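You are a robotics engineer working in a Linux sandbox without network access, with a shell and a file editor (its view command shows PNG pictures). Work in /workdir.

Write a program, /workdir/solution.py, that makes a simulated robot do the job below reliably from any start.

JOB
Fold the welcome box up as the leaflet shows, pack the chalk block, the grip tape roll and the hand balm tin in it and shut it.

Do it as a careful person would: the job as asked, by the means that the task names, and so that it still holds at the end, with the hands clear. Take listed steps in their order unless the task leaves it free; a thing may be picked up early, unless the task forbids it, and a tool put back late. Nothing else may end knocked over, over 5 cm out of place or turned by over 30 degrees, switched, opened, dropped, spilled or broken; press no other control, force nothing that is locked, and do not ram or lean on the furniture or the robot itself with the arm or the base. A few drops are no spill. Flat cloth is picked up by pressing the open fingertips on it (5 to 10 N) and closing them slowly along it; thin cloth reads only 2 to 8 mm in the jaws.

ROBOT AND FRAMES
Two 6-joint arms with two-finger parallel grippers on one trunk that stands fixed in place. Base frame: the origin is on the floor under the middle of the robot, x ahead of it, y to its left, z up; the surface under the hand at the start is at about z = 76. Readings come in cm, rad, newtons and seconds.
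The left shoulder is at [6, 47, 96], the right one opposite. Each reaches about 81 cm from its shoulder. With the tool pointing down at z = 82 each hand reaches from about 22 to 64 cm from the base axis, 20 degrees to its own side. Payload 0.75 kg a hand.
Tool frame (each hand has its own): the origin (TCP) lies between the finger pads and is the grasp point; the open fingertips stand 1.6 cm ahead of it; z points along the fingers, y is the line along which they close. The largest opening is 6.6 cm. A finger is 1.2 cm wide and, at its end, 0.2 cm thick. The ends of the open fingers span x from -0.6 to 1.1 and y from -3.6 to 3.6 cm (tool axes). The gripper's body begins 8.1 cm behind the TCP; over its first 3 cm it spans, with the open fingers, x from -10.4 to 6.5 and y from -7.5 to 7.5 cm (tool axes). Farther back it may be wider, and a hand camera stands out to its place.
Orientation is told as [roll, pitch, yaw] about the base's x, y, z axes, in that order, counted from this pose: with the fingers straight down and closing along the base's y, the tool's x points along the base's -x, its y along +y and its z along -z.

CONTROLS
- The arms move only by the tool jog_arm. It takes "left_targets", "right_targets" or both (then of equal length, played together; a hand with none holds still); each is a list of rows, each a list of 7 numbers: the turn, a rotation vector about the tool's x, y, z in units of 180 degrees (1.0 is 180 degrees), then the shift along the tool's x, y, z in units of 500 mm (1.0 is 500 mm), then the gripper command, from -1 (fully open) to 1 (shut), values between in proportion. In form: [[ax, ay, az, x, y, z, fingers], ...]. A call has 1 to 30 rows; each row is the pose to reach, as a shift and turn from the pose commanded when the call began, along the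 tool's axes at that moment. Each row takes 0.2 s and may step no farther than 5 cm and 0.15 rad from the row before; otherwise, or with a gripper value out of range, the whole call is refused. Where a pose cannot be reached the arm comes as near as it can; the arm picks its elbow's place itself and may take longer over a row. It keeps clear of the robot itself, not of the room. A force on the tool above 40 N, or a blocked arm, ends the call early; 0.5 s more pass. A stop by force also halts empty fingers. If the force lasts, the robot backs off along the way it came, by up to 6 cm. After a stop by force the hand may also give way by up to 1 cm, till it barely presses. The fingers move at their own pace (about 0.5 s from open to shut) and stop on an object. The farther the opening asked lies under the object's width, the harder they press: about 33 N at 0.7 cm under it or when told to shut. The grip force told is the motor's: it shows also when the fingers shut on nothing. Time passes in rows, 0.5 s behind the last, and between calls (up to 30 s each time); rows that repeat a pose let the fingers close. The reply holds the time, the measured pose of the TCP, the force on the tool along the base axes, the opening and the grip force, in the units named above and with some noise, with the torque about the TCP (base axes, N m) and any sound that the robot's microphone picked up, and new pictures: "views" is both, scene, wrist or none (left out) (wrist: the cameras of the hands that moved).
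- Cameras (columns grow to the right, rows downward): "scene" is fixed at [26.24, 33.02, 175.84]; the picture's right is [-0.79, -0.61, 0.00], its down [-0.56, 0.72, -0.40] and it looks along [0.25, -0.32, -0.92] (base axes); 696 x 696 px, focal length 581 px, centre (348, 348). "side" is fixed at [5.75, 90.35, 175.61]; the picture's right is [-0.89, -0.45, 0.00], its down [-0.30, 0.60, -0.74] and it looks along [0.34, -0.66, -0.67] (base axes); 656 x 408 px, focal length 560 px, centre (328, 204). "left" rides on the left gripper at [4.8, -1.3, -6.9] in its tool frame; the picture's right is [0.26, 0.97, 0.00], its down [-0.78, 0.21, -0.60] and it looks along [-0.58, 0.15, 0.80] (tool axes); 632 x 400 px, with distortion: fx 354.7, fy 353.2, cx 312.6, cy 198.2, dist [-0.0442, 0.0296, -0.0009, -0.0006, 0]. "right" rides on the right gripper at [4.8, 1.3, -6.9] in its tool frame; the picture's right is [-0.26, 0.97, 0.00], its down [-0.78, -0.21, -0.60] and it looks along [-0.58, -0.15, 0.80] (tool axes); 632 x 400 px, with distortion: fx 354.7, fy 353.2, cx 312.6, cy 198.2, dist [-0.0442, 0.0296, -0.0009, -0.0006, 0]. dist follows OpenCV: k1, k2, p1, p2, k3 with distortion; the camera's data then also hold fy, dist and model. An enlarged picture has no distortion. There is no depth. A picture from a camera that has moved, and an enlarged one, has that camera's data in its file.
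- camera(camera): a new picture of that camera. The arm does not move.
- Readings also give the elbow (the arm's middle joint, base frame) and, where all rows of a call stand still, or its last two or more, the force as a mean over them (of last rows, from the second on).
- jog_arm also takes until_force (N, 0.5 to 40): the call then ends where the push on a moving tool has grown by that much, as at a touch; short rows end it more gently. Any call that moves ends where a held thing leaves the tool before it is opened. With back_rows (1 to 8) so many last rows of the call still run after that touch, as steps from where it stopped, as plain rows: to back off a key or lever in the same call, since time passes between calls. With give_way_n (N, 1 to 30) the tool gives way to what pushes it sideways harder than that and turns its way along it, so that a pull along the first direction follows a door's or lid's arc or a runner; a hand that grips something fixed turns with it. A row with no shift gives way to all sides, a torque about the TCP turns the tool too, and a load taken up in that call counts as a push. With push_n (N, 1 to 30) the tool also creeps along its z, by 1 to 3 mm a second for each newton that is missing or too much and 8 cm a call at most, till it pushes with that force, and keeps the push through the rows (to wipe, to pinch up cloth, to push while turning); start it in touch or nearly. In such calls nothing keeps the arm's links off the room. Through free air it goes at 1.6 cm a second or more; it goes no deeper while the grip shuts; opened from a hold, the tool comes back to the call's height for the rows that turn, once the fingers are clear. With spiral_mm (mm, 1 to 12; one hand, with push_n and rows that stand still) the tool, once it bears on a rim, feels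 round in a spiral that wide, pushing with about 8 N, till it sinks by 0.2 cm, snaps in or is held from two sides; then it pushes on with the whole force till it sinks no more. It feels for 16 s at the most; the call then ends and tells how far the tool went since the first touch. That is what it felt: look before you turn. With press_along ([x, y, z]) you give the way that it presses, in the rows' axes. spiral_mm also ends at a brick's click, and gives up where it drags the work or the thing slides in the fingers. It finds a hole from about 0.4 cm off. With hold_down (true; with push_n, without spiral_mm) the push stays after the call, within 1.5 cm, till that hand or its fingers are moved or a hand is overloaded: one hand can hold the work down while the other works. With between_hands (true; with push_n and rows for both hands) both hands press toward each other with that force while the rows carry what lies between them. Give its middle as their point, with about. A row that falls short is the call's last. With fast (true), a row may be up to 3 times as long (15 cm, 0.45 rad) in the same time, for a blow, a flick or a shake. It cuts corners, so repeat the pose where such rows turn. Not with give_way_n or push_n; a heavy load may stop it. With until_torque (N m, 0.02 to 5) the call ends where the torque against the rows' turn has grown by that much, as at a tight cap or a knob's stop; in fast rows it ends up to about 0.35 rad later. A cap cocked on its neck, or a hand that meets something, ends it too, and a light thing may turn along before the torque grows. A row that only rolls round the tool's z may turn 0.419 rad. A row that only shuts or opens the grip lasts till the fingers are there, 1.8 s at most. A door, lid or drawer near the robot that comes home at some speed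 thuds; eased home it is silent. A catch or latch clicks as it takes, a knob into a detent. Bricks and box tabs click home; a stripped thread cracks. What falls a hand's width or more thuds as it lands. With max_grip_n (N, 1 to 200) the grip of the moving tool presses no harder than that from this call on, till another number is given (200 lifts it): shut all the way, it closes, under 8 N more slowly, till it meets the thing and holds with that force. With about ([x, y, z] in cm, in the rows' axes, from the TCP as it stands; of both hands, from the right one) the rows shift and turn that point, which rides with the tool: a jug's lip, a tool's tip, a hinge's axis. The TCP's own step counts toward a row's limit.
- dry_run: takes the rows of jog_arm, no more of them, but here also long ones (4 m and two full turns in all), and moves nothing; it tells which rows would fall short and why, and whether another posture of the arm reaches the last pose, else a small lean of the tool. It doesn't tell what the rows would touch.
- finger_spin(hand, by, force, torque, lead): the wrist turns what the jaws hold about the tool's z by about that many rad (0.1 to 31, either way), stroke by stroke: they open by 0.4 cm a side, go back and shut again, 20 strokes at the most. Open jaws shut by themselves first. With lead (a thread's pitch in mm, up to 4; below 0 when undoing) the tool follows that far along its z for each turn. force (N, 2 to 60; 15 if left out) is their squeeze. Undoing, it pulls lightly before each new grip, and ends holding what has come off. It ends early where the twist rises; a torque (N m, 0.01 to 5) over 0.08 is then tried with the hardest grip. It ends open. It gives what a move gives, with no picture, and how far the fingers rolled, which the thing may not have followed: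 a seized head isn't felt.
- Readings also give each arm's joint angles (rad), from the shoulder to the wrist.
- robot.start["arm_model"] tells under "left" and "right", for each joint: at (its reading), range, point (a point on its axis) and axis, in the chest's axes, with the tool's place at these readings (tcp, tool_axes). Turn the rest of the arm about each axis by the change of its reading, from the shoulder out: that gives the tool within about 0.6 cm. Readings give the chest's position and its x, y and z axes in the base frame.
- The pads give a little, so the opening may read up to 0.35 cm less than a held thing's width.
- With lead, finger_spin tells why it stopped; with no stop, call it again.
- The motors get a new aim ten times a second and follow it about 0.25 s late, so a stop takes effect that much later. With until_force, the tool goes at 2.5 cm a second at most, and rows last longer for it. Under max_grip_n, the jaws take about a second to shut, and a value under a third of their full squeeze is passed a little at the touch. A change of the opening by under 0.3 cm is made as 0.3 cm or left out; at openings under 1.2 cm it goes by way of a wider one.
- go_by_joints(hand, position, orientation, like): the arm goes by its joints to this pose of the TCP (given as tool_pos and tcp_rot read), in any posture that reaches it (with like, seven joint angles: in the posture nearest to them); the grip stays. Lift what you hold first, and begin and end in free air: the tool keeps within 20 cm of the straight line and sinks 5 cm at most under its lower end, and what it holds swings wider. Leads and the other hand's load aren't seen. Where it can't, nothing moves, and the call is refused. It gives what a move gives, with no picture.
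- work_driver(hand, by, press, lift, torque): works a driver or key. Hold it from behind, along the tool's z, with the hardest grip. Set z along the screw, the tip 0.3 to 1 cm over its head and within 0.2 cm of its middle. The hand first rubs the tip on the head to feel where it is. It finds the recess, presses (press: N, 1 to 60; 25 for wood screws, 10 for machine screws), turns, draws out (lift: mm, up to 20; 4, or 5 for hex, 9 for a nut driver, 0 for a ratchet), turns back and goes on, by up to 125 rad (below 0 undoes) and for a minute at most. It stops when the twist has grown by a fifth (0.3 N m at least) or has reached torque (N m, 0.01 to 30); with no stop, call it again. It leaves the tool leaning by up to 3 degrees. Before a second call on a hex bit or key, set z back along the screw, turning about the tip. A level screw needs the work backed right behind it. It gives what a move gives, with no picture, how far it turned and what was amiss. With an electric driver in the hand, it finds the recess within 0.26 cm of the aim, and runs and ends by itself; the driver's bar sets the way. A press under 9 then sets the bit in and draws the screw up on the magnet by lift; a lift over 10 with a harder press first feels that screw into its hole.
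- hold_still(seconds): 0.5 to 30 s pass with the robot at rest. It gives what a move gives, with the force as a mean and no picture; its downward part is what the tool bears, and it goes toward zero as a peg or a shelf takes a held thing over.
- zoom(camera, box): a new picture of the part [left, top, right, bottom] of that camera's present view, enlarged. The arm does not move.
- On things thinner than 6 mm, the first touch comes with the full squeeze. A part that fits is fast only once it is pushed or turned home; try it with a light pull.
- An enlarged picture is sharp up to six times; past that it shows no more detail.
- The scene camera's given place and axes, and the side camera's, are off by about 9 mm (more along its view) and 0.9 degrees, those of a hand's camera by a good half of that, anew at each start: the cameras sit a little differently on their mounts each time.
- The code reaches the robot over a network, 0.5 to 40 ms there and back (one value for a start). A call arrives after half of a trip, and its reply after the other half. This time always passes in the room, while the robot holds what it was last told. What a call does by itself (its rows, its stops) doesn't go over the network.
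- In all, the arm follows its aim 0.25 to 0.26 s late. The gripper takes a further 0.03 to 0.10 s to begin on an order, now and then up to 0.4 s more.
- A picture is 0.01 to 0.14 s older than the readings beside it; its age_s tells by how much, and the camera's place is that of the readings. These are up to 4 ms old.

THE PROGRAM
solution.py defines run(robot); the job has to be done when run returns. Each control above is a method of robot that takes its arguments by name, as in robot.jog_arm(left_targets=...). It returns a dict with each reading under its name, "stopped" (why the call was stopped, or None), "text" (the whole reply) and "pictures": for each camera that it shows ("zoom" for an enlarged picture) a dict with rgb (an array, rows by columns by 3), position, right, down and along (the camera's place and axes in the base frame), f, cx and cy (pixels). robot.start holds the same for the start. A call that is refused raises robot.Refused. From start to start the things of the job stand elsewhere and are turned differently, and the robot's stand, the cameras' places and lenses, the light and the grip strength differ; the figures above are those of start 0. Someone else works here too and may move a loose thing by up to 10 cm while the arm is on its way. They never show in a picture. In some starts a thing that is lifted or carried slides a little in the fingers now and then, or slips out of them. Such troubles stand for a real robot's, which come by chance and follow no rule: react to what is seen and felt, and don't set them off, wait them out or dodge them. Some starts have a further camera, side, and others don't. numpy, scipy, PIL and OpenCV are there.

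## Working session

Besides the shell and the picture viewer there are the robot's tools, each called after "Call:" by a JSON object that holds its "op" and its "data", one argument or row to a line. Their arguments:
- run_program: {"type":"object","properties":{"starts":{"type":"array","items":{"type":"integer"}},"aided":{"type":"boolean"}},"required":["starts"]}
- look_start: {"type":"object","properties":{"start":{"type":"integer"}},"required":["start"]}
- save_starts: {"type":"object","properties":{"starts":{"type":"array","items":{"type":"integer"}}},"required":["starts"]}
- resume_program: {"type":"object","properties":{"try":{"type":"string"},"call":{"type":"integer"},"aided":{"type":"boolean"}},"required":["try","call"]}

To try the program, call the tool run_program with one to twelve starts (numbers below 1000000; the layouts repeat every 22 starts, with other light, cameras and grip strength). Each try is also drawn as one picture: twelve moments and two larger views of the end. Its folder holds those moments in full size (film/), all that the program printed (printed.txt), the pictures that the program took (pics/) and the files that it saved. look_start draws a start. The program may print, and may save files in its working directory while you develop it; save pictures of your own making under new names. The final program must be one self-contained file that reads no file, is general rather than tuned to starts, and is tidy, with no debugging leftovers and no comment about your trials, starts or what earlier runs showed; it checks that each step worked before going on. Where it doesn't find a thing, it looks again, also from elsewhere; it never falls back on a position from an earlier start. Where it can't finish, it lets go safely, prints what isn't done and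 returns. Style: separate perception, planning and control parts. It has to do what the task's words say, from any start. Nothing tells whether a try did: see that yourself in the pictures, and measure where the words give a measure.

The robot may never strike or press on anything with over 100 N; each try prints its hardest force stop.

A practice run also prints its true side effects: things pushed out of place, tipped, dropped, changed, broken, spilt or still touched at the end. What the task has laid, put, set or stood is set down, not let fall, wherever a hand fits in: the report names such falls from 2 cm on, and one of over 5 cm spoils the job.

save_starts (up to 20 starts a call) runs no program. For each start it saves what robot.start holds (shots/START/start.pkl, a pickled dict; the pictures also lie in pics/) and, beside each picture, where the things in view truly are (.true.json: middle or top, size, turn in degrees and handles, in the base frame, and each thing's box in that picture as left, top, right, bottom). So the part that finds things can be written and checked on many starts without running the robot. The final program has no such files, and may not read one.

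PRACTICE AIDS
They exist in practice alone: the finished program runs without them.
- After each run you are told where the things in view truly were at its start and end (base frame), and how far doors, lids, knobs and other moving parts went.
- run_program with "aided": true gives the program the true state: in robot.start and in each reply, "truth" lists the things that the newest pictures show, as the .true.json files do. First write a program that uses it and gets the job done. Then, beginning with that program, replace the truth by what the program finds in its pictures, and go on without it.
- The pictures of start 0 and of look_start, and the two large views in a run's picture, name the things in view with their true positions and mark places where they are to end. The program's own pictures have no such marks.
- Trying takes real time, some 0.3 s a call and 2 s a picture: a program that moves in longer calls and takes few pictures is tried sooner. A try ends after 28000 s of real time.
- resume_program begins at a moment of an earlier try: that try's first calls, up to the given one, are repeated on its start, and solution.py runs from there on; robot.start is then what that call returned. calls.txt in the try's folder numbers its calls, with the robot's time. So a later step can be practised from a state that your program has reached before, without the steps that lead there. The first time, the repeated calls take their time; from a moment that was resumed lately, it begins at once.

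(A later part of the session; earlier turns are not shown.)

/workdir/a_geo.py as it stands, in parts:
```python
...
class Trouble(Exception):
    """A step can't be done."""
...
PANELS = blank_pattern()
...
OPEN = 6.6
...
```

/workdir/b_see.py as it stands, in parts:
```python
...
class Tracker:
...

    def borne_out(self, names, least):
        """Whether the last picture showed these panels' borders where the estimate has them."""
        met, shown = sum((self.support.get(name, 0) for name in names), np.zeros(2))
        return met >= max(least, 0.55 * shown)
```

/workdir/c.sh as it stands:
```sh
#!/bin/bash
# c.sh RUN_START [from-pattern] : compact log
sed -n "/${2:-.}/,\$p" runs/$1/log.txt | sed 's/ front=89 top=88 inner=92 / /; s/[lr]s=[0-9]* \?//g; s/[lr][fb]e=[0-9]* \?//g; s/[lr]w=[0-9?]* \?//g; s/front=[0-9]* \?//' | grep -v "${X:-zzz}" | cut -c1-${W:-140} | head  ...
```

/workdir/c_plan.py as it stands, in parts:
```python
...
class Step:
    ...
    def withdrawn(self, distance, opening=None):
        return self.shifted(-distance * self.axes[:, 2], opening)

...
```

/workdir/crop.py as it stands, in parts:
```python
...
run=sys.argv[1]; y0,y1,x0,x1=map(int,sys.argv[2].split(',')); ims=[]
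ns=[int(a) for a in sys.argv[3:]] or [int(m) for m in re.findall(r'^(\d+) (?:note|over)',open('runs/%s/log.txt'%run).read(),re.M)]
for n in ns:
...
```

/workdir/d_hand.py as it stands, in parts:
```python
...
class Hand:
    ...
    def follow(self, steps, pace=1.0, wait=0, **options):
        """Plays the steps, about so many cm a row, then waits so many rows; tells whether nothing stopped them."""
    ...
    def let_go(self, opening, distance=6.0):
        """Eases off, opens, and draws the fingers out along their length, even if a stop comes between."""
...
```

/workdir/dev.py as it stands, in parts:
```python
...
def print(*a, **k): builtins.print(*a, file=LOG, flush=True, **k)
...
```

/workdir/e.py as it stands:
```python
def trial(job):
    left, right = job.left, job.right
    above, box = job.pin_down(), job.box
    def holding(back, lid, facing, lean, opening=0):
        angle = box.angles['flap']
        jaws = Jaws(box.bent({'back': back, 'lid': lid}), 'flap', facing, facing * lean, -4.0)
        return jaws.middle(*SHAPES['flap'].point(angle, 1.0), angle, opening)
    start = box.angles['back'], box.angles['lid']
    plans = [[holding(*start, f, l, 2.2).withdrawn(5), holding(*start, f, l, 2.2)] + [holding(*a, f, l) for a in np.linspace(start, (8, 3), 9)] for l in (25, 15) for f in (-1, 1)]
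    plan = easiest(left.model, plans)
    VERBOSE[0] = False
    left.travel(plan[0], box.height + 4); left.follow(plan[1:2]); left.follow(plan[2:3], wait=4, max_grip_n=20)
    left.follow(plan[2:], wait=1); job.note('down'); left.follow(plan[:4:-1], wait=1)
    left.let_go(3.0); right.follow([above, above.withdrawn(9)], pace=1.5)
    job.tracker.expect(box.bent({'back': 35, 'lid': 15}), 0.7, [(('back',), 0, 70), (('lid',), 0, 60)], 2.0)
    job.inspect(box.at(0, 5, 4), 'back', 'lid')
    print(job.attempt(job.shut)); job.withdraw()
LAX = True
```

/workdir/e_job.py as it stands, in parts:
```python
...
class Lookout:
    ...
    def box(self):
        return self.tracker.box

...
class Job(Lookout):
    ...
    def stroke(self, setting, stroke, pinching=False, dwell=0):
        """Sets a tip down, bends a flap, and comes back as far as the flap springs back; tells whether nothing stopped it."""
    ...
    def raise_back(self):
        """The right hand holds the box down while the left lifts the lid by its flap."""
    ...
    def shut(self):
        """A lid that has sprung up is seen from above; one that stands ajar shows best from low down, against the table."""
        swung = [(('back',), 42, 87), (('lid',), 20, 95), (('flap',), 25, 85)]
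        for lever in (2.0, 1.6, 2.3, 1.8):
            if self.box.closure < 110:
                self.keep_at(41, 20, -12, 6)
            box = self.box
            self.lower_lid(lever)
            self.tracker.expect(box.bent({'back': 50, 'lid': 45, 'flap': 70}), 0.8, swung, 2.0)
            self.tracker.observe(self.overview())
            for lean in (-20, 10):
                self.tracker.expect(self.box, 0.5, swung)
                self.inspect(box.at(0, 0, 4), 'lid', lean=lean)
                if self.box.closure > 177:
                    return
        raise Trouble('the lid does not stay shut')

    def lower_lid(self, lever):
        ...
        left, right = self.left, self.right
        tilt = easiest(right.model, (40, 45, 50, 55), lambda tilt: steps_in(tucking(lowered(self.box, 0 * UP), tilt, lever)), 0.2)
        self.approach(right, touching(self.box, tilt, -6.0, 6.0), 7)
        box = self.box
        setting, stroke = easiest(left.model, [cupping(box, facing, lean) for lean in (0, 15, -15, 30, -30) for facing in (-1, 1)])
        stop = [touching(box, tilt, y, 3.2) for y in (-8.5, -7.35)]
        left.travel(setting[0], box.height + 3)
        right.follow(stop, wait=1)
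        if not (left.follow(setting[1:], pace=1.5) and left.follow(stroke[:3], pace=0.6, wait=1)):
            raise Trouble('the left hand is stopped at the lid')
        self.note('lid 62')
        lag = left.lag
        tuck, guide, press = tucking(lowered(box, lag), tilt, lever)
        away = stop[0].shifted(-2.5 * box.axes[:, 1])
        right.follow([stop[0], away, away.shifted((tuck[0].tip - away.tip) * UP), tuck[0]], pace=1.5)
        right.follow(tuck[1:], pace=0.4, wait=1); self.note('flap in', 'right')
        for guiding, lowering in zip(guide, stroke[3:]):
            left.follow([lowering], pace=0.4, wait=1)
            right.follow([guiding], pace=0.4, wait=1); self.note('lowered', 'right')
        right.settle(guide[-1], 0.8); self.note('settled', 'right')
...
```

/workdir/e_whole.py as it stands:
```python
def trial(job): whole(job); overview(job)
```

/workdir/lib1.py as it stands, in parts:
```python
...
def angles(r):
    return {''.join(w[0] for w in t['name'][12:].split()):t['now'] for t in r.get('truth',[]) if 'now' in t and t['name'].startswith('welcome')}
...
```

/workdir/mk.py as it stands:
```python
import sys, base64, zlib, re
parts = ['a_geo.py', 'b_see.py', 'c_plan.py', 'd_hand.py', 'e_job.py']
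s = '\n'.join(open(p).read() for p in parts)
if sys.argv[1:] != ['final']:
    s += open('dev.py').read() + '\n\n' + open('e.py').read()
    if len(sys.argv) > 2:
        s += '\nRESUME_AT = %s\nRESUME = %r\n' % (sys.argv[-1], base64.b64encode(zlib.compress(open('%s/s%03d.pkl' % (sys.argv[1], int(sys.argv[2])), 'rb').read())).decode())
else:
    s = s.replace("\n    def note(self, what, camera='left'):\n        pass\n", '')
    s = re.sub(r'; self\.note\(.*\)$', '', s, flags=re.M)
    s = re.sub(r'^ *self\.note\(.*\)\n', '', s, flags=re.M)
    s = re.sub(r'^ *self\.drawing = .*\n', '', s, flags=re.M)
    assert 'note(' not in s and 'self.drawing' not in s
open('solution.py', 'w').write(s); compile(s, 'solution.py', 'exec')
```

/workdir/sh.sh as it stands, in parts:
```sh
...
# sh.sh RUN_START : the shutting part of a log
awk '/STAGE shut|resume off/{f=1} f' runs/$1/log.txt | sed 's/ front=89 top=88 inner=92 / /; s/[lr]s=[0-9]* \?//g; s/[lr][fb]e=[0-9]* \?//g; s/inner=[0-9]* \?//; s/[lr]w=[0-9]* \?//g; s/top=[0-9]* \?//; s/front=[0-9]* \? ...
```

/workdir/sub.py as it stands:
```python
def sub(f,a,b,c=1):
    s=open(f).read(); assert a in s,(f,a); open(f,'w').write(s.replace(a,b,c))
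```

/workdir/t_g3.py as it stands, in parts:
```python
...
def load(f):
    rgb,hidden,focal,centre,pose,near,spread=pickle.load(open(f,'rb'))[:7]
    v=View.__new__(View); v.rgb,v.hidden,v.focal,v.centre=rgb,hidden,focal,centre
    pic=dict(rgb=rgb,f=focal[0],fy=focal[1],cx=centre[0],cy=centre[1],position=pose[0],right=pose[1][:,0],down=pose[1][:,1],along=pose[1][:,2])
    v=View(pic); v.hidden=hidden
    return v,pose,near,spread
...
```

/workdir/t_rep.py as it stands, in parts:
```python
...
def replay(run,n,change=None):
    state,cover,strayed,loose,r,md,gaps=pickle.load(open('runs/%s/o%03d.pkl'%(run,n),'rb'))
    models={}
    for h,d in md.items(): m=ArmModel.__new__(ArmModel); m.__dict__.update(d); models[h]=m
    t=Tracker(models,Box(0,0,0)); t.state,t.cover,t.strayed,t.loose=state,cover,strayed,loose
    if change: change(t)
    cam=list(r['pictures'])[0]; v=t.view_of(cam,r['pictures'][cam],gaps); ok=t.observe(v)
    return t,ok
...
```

Call:
{"op": "resume_program", "data": {
  "try": "090_start109",
  "call": 609,
  "aided": true
}}

```text
start 109: the program ran to its end; ended at 1689 s after 95 calls; force stops 1, the hardest at 41 N; side effects: none; picture: runs/099_start109/film.png
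truly, at the start (base frame, cm): welcome box middle [43.2, 25.0, 76.1], turned -89.0 degrees; chalk block middle [46.6, -8.1, 78.3], turned -154.0 degrees; welcome box inside top [43.4, 25.0, 76.3], turned -89.0 degrees; grip tape roll middle [38.2, -11.5, 78.1], turned -158.0 degrees; hand balm tin middle [29.9, -14.9, 78.1], turned -158.0 degrees; welcome box right front ear middle [33.9, 14.0, 76.1], turned to -0.0 degrees (shut 90.0, open 0.0); welcome box front wall middle [33.9, 24.8, 76.1], turned to -0.0 degrees (shut 90.0, open 0.0); welcome box wall top middle [31.4, 24.8, 76.1], turned to 0.0 degrees (shut 90.0, open 0.0); welcome box right side middle [43.4, 14.2, 76.1], turned to 0.0 degrees (shut 90.0, open 0.0); welcome box inner wall middle [29.0, 24.7, 76.1], turned to 0.0 degrees (shut 90.0, open 0.0); welcome box right back ear middle [52.7, 14.3, 76.1], turned to 0.0 degrees (shut 90.0, open 0.0); welcome box back wall middle [52.6, 25.1, 76.1], turned to -0.0 degrees (shut 90.0, open 0.0); welcome box left front ear middle [33.5, 35.6, 76.1], turned to -0.0 degrees (shut 90.0, open 0.0); welcome box left side middle [43.1, 35.8, 76.1], turned to -0.0 degrees (shut 90.0, open 0.0); goods board middle [38.2, -11.5, 76.4], turned -158.0 degrees; welcome box left back ear middle [52.3, 35.9, 76.1], turned to 0.0 degrees (shut 90.0, open 0.0)
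truly, at the end (base frame, cm): welcome box middle [41.0, 19.6, 76.1], turned -10.0 degrees; chalk block middle [41.1, 22.8, 77.7], turned -100.0 degrees; welcome box inside top [41.1, 19.8, 76.3], turned -10.0 degrees; grip tape roll middle [38.3, -11.5, 78.1], turned -158.0 degrees; hand balm tin middle [29.9, -14.9, 78.1], turned -158.0 degrees; teal t-shirt middle [34.8, -53.6, 79.0], its own corners (two of the hem, then the upper outer ends) [[27.1, -51.5, 76.2], [33.7, -56.4, 76.5], [33.6, -62.1, 76.1], [29.3, -44.6, 76.1]], the middle of its top edge [44.7, -56.0, 76.9], 18% lying open; kitchen scale tare button middle [49.4, -76.5, 77.9], slid to -0.0 (shut 0.0, open 0.2); table box right latch middle [59.3, -57.4, 87.9], turned to 148.0 degrees (shut 0.0, open 150.0); kitchen scale middle [58.0, -71.0, 76.9], turned -90.0 degrees
truly, parts that move: welcome box right front ear turns from 90 (shut) to 0 (open) degrees: -0 at the start, -0 to 90.5 on the way, 89.5 at the end; welcome box front wall turns from 90 (shut) to 0 (open) degrees: -0 at the start, -0 to 90.6 on the way, 89.4 at the end; welcome box wall top turns from 90 (shut) to 0 (open) degrees: 0 at the start, 0 to 93.5 on the way, 93.5 at the end; welcome box right side turns from 90 (shut) to 0 (open) degrees: 0 at the start, 0 to 89.7 on the way, 89.7 at the end; welcome box inner wall turns from 90 (shut) to 0 (open) degrees: 0 at the start, 0 to 86.9 on the way, 86.4 at the end; welcome box right back ear turns from 90 (shut) to 0 (open) degrees: 0 at the start, 0 to 90 on the way, 89.2 at the end; welcome box back wall turns from 90 (shut) to 0 (open) degrees: -0 at the start, -0 to 90.6 on the way, 87.2 at the end; welcome box left front ear turns from 90 (shut) to 0 (open) degrees: -0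 at the start, -0 to 90.9 on the way, 89.5 at the end
```

```bash
cd /workdir; X=" lag " W=150 ./c.sh 099_start109 | sed 's/inner=[0-9]* \?//; s/top=[0-9]* \?//'
```

```text
resume off [0.47 0.25 0.  ] 1 {}
616 t1489 see right ok d[ 0.02 -0.01  0.01] [142 149] [ 40.9  20.1 -10.8] back=46 lid=20 flap=45 | true [40.6, 20.3] -10.0  back=46 
624 note down [40.6, 20.3, 76.2] -10.0 1 flap=43 lid=8 back=4
632 t1527 see left ok [203 209] [ 40.9  20.  -10.9] back=21 lid=17 flap=44 | true [40.6, 20.2] -10.0  lid=17 flap=44 back=22 
== STAGE shut 632 t1527
637 t1542 see right ok d[ 0.1  -0.07 -0.05] [179 181] [ 40.9  20.  -10.8] back=22 lid=17 flap=43 | true [40.6, 20.2] -10.0  back=22 li
  >> 641 stopped in row 28 (left hand): the force on the tool passed its limit at 41 N (the readings are from after the stop); the commanded pose is n
642 note TROUBLE the left hand is stopped at the lid [41.1, 20.1, 76.1] -10.0 0 lid=77 flap=91 
652 t1575 see left ok [131 161] [38.4 16.6  0.4] back=22? lid=17? flap=43? | true [38.1, 16.9] 1.0  flap=77 lid=57 back=36 
660 t1593 see left ok [182 189] [ 41.1  19.4 -11.1] back=19 lid=20 flap=43? | true [40.8, 19.7] -10.0  flap=64 lid=34 back=17 
665 t1608 see right ok d[ 0.05 -0.02 -0.02] [123 189] [ 41.1  19.4 -11.1] back=19 lid=20 flap=43? | true [40.8, 19.7] -10.0  back=17 
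670 note lid 62 [40.8, 19.8, 76.1] -10.0 0 back=91 flap=64 lid=65 
673 note flap in [40.7, 19.9, 76.1] -10.0 0 flap=113 back=84 lid=74 
676 note lowered [41.0, 19.9, 76.1] -10.0 0 flap=112 back=85 lid=75 
679 note lowered [41.1, 19.9, 76.1] -10.0 0 flap=110 back=86 lid=79 
682 note lowered [41.1, 20.0, 76.1] -10.0 0 flap=112 back=86 lid=82 
684 note settled [41.1, 20.0, 76.1] -10.0 0 flap=111 back=86 lid=82 
686 note deeper [41.1, 20.0, 76.1] -10.0 0 flap=112 back=86 lid=83 
689 note off [41.0, 19.6, 76.1] -10.0 0 back=86 lid=85 flap=91 
691 note pressed [41.0, 19.6, 76.1] -10.0 0 flap=85 back=88 lid=95 
700 t1675 see scene ok [267 283] [ 41.3  19.4 -10.7] back=87 lid=91 flap=63? | true [41.0, 19.6] -10.0  
702 t1683 see left ok [267 270] [ 41.4  19.3 -10.7] back=87 lid=94 flap=70? | true [41.0, 19.6] -10.0  lid=96 back=87 flap=83 
None
```

```bash
cd /workdir; cat t_shut.py | head -50; sed -n '/^def likeliest_bend/,/^class\|^def [a-k]/p' b_see.py | head -30; nproc
```

```text
import re,sys,glob,math
for d in sorted(glob.glob('runs/%s_start*'%sys.argv[1])):
    L=open(d+'/log.txt').read()
    if 'STAGE shut' not in L: continue
    L=L[L.index('STAGE shut'):]
    out=[]
    for l in L.split('\n'):
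        if ' note ' in l:
            a=dict(re.findall(r'(\w+)=(-?\d+)',l))
            try:
                b,li,f=int(a['back']),int(a['lid']),int(a['flap'])
                z=4.31*math.sin(math.radians(b))+13.33*math.sin(math.radians(b+li))+3.46*math.sin(math.radians(b+li+f))
                out.append('%d/%d/%.1f'%(b+li,f,z))
            except KeyError: out.append('?')
            if 'pressed' in l: break
    print(d[14:], ' '.join(out))
def likeliest_bend(view, pose, box, choices):
    """Of several settings of the same creases, the one whose drawing is most like the picture."""
    moving = carried_by(choices[0])
    evidence = np.clip((view.blue - 0.08) / 0.1, -1, 1) * (1 - view.hidden)
    rest = paint(view, pose, box, [name for name in PANELS if name not in moving])
    return max(choices, key=lambda angles: (paint(view, pose, box.bent(angles), moving, rest)[1] * evidence).sum())


class TableMap:
2
```

```bash
cd /workdir && cat t_obs.py | head -30 && python3 - <<'E'
from sub import sub
sub('e_job.py', '''        if not (left.follow(setting[1:], pace=1.5) and left.follow(stroke[:3], pace=0.6, wait=1)):
            raise Trouble('the left hand is stopped at the lid')
''', '''        if not (left.follow(setting[1:], pace=1.5) and left.follow(stroke[:3], pace=0.6, wait=1)):
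            right.follow([stop[0], stop[0].withdrawn(8)])
            return left.let_go(OPEN, 12)
''')
sub('e_job.py', '''        swung = [(('back',), 42, 87), (('lid',), 20, 95), (('flap',), 25, 85)]
        for lever in (2.0, 1.6, 2.3, 1.8):
            if self.box.closure < 110:
''', '''        swung = [(('back',), 4.5, 87), (('lid',), 5, 95), (('flap',), 25, 85)]
        for lever in (2.0, 1.6, 2.3, 1.8):
            if self.box.closure < 48:
                self.raise_back()
            if self.box.closure < 110:
''')
sub('e_job.py', '''                if self.box.closure > 177:
''', '''                if self.box.closure > 177 and self.tracker.borne_out(PANELS, 30, 0.8):
''')
sub('b_see.py', '''    def borne_out(self, names, least):
        """Whether the last picture showed these panels' borders where the estimate has them."""
        met, shown = sum((self.support.get(name, 0) for name in names), np.zeros(2))
        return met >= max(least, 0.55 * shown)
''', '''    def borne_out(self, names, least, share=0.55):
        """Whether the last picture showed so many points, and such a share, of these panels' borders where the estimate
        has them."""
        met, shown = sum((self.support.get(name, 0) for name in names), np.zeros(2))
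        return met >= max(least, share * shown)
''')
E
```

```text
# offline: replay pictures of a run through the tracker
import pickle,sys,json,time,cv2,numpy as np
exec(''.join(open(f).read() for f in ('a_geo.py','b_see.py')))
np.set_printoptions(precision=2,suppress=True,linewidth=200)
def load(run,n,cam):
    j=json.load(open(f'{run}/pics/{n:03d}_{cam}.json')); return j,cv2.imread(f'{run}/pics/{n:03d}_{cam}.png')[:,:,::-1].copy()
if __name__=='__main__': print(load('runs/025_start0',43,'left')[0])
```

```bash
cd /workdir && cat t_rep.py | head -40; ls runs/099_start109/pics | tail -6; ls runs/090_start104/pics | tail -4; ls runs/090_start104/o*.pkl | tail -3
```

```text
import pickle,sys,time,glob,re
exec(''.join(open(f).read() for f in ('a_geo.py','b_see.py')))
np.set_printoptions(precision=2,suppress=True,linewidth=200)
def replay(run,n,change=None):
    state,cover,strayed,loose,r,md,gaps=pickle.load(open('runs/%s/o%03d.pkl'%(run,n),'rb'))
    models={}
    for h,d in md.items(): m=ArmModel.__new__(ArmModel); m.__dict__.update(d); models[h]=m
    t=Tracker(models,Box(0,0,0)); t.state,t.cover,t.strayed,t.loose=state,cover,strayed,loose
    if change: change(t)
    cam=list(r['pictures'])[0]; v=t.view_of(cam,r['pictures'][cam],gaps); ok=t.observe(v)
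    return t,ok
def show(t,ok,names=('back','lid','flap')): return '%s %s '%(ok,np.sum(list(t.support.values()),0))+' '.join('%s=%.0f%s'%(k,t.box.angles[k],'?'*(t.doubt(k)>3)) for k in names)
if __name__=='__main__':
    def ch(t): t.state=t.holding(t.state,t.box.bent({'flap':47}))
    C=[('078_start53',513),('079_start53',513)]
    for d in sorted(glob.glob('runs/07[45]_start*')):
        m=re.search(r'note creased.*?\n(\d+) t\d+ see left',open(d+'/log.txt').read(),re.S)
        if m: C.append((d[5:],int(m[1])))
    for run,n in C: print(run,n,show(*replay(run,n)),'|',show(*replay(run,n,ch)))
756_right.json
756_right.png
765_scene.json
765_scene.png
767_left.json
767_left.png
676_left.json
676_left.png
679_zoom.json
679_zoom.png
runs/090_start104/o577.pkl
runs/090_start104/o613.pkl
runs/090_start104/o615.pkl
```

```bash
cd /workdir && cat > t_wide.py <<'E'
exec(open('t_rep.py').read().split("if __name__")[0])
W=[(('back',), 4.5, 87), (('lid',), 5, 95), (('flap',), 25, 85)]
def wide(t):
    if t.loose: t.loose=list(W)
for d in sys.argv[1:]:
    txt=open('runs/%s/log.txt'%d).read().split('STAGE shut',1)[1]
    out=[]
    for l in txt.split('\n'):
        m=re.match(r'(\d+) t\d+ see (scene|left) (\w+)',l)
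        if not m: continue
        n=int(m[1])
        if len(pickle.load(open('runs/%s/o%03d.pkl'%(d,n),'rb'))[3])<3: continue
        t0=time.time(); t,ok=replay(d,n,wide); a=l.split('|'); 
        g=lambda s:'/'.join(re.findall(r'(?:back|lid)=(\d+)',' '.join(sorted(s.split()))))
        s=np.sum(list(t.support.values()),0)
        out.append('%s %s:%s>%s %.0f/%.0f %.2f (%s)'%(m[2][0],m[3][0],g(a[0]),'o' if ok else 'F',t.box.angles['back'],t.box.angles['lid'],s[0]/max(s[1],1),g(a[1]) if len(a)>1 else ''))
    print(d.replace('_start','s'),' | '.join(out[:6]),'%.0fs'%(time.time()-t0),flush=True)
E
(python3 t_wide.py 098_start109 099_start109 090_start109 089_start97 084_start67 090_start10{1,2,3,4} > /tmp/a.txt 2>&1 &  python3 t_wide.py 089_start{81,85,88,90,91,92,93,94,95,96,98} 090_start10{5,6,7,8} > /tmp/b.txt 2>&1; wait); cut -c1-260 /tmp/a.txt /tmp/b.txt
```

```text
098s109 s F:50/45>o 5/21 0.91 () | l F:50/45>o 11/9 0.86 (9/10) | l o:97/82>o 4/5 0.85 (9/10) 4s
099s109 s o:87/91>o 87/91 0.94 () | l o:87/94>o 87/94 0.99 (87/96) 5s
090s109 s F:50/45>F 50/45 0.49 () | l F:50/45>F 50/45 0.18 (16/37) | l F:50/45>F 50/45 0.17 (16/37) | l F:50/45>F 50/45 0.41 (37) | s F:50/45>F 50/45 0.29 () | l F:50/45>F 50/45 0.15 (16/37) 5s
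089s97 s o:73/19>o 73/19 0.75 () | l o:52/48>o 52/48 0.92 (51/48) | l o:50/50>o 50/50 0.93 (51/48) | s o:73/20>o 73/20 0.76 () | l o:53/46>o 53/46 0.86 (51/48) | l o:50/50>o 50/50 0.94 (51/48) 4s
084s67 l o:52/55>o 52/55 0.92 (52/55) | l F:52/55>o 51/56 0.99 (52/55) | l F:52/55>o 52/55 0.98 (52/55) | l F:52/55>F 52/55 0.80 (55) | s F:52/55>o 67/34 0.81 () | l F:52/55>o 52/55 0.98 (52/55) 4s
090s101 s o:85/93>o 85/93 0.95 () | l o:87/94>o 87/94 0.98 (87/96) 4s
090s102 s o:90/88>o 90/88 0.94 () | l o:87/94>o 87/94 0.99 (87/95) 5s
090s103 s o:87/91>o 87/91 0.90 () | l o:87/95>o 87/95 0.98 (87/95) 4s
090s104 s o:87/91>o 87/91 0.99 () | l o:87/94>o 87/94 1.00 (87/95) 5s
089s81 s o:89/88>o 89/88 0.79 () | l o:87/95>o 87/95 1.00 (87/95) 5s
089s85 s o:87/91>o 87/91 0.90 () | l o:87/94>o 87/94 0.97 (87/96) 5s
089s88 s o:87/91>o 87/91 1.00 () | l o:87/94>o 87/94 1.00 (87/96) 4s
089s90 s o:89/92>o 89/92 0.98 () | l o:87/95>o 87/95 0.99 (87/96) 4s
089s91 s o:86/92>o 86/92 0.98 () | l o:87/95>o 87/95 0.98 (87/95) 4s
089s92 s o:88/90>o 88/90 0.80 () | l o:87/94>o 87/94 0.99 (87/96) 4s
089s93 s o:87/93>o 87/93 0.97 () | l o:87/95>o 87/95 0.99 (87/96) 4s
089s94 s o:88/92>o 88/92 0.97 () | l o:87/94>o 87/94 0.99 (87/96) 5s
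089s95 s o:89/91>o 89/91 0.90 () | l o:87/94>o 87/94 0.98 (87/95) 4s
089s96 s o:85/93>o 85/93 0.96 () | l o:87/95>o 87/95 0.99 (87/96) 4s
089s98 s o:88/92>o 88/92 0.98 () | l o:87/95>o 87/95 0.99 (87/96) 4s
090s105 s o:87/90>o 87/90 0.99 () | l o:87/94>o 87/94 0.99 (87/96) 5s
090s106 s o:87/89>o 87/89 0.97 () | l o:87/94>o 87/94 0.99 (87/95) 5s
090s107 s o:89/90>o 89/90 0.85 () | l o:87/94>o 87/94 0.99 (87/96) 5s
090s108 s o:86/95>o 86/95 0.93 () | l o:87/94>o 87/94 0.99 (87/96) 4s
```

```bash
cd /workdir && cp e_whole.py e.py && python3 mk.py final && mkdir -p old/v100 && cp a_geo.py b_see.py c_plan.py d_hand.py e_job.py solution.py old/v100/ && diff old/v088/solution.py solution.py; python3 -m pyflakes solution.py 2>/dev/null | head
```

```text
145a146,150
>     @property
>     def doubled(self):
>         """Whether the front wall stands, with the inner wall down behind it."""
>         return self.angles['front'] > 80 and self.angles['top'] + self.angles['inner'] > 160
> 
825,826c830,832
<     def borne_out(self, names, least):
<         """Whether the last picture showed these panels' borders where the estimate has them."""
---
>     def borne_out(self, names, least, share=0.55):
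>         """Whether the last picture showed so many points, and such a share, of these panels' borders where the estimate
>         has them."""
828c834
<         return met >= max(least, 0.55 * shown)
---
>         return met >= max(least, share * shown)
941c947
< LIGHT, FIRM, HARD = 11.0, 15.0, 22.0
---
> LIGHTEST, LIGHT, FIRM, HARD = 8.0, 11.0, 15.0, 22.0
963c969,970
<     adds to the force at which the robot stops, and more for a pinch in which the arm draws in."""
---
>     adds to the force at which the robot stops, and more for a pinch in which the arm draws in; but not at the wall's
>     top, where a hard pinch would buckle the crease next to it."""
965c972,973
<     return float(np.interp(drawing_in, (-0.5, 0.5, 0.9), (LIGHT, FIRM, HARD if pinching else FIRM)))
---
>     most = HARD if pinching and jaws.name != 'top' else FIRM
>     return float(np.interp(drawing_in, (-0.5, 0.5, 0.9), (LIGHT, FIRM, most)))
1174c1182,1184
<     near = jaws.inner(*face(back, lid, 4.3) + 0.8 * heading(back + lid - 90)[:2], min(back + lid - 30, 48), gap)
---
>     slope = np.clip(back + lid - 30, 32, 48)
>     off_table = (gap * cosd(slope) + 1.2 - face(back, lid, 0)[1]) / sind(np.clip(back + lid, 30, 90))
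>     near = jaws.inner(*face(back, lid, max(off_table, 4.3)) + 0.8 * heading(back + lid - 90)[:2], slope, gap)
1620,1621c1630,1632
<         """Bends a flap as far as the top angle, again and again, until it rests at the least angle or more. The outer
<         tip is raised after a pinch in which the blank slid, and lowered after one in which it missed the edge."""
---
>         """Bends a flap as far as the top angle, again and again, until it rests at the least angle or more. After a stop
>         the inner tip presses less. The outer tip is raised if that is not enough or if the blank slid, and lowered if it
>         missed the edge."""
1630c1641
<             firm = max(firmness(jaws, model.shoulder, rest < 8) - 3 * stops, 8)
---
>             firm = max(firmness(jaws, model.shoulder, rest < 8) - 3 * stops, LIGHTEST)
1638,1639c1649,1654
<             slid = (jaws.pivot - self.box.crease(name)[0]) @ jaws.out > 0.5
<             stops, dip = stops + (not whole), dip + whole * (-0.7 if slid else 0.9)
---
>             if not whole:
>                 stops, dip = stops + 1, dip - 0.5 * (firm == LIGHTEST)
>             elif (jaws.pivot - self.box.crease(name)[0]) @ jaws.out > 0.5:
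>                 dip -= 0.7
>             elif self.box.angles[name] < rest + 3:
>                 dip += 0.9
1687c1702
<             if not self.left.clicks and self.press_inner_wall():
---
>             if not self.left.clicks and (self.box.doubled or self.press_inner_wall()):
1689,1690c1704,1705
<                     if self.left.clicks < 2:
<                         self.seat_tabs(Jaws(self.box, 'front', 1, 0, along), True)
---
>                     if self.left.clicks >= 2 or not self.seat_tabs(Jaws(self.box, 'front', 1, 0, along), True):
>                         break
1858c1873
<         swung = [(('back',), 42, 87), (('lid',), 20, 95), (('flap',), 25, 85)]
---
>         swung = [(('back',), 4.5, 87), (('lid',), 5, 95), (('flap',), 25, 85)]
1859a1875,1876
>             if self.box.closure < 48:
>                 self.raise_back()
1869c1886
<                 if self.box.closure > 177:
---
>                 if self.box.closure > 177 and self.tracker.borne_out(PANELS, 30, 0.8):
1883,1884c1900,1902
<         left.follow(setting[1:], pace=1.5)
<         left.follow(stroke[:3], pace=0.6, wait=1)
---
>         if not (left.follow(setting[1:], pace=1.5) and left.follow(stroke[:3], pace=0.6, wait=1)):
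>             right.follow([stop[0], stop[0].withdrawn(8)])
>             return left.let_go(OPEN, 12)
```

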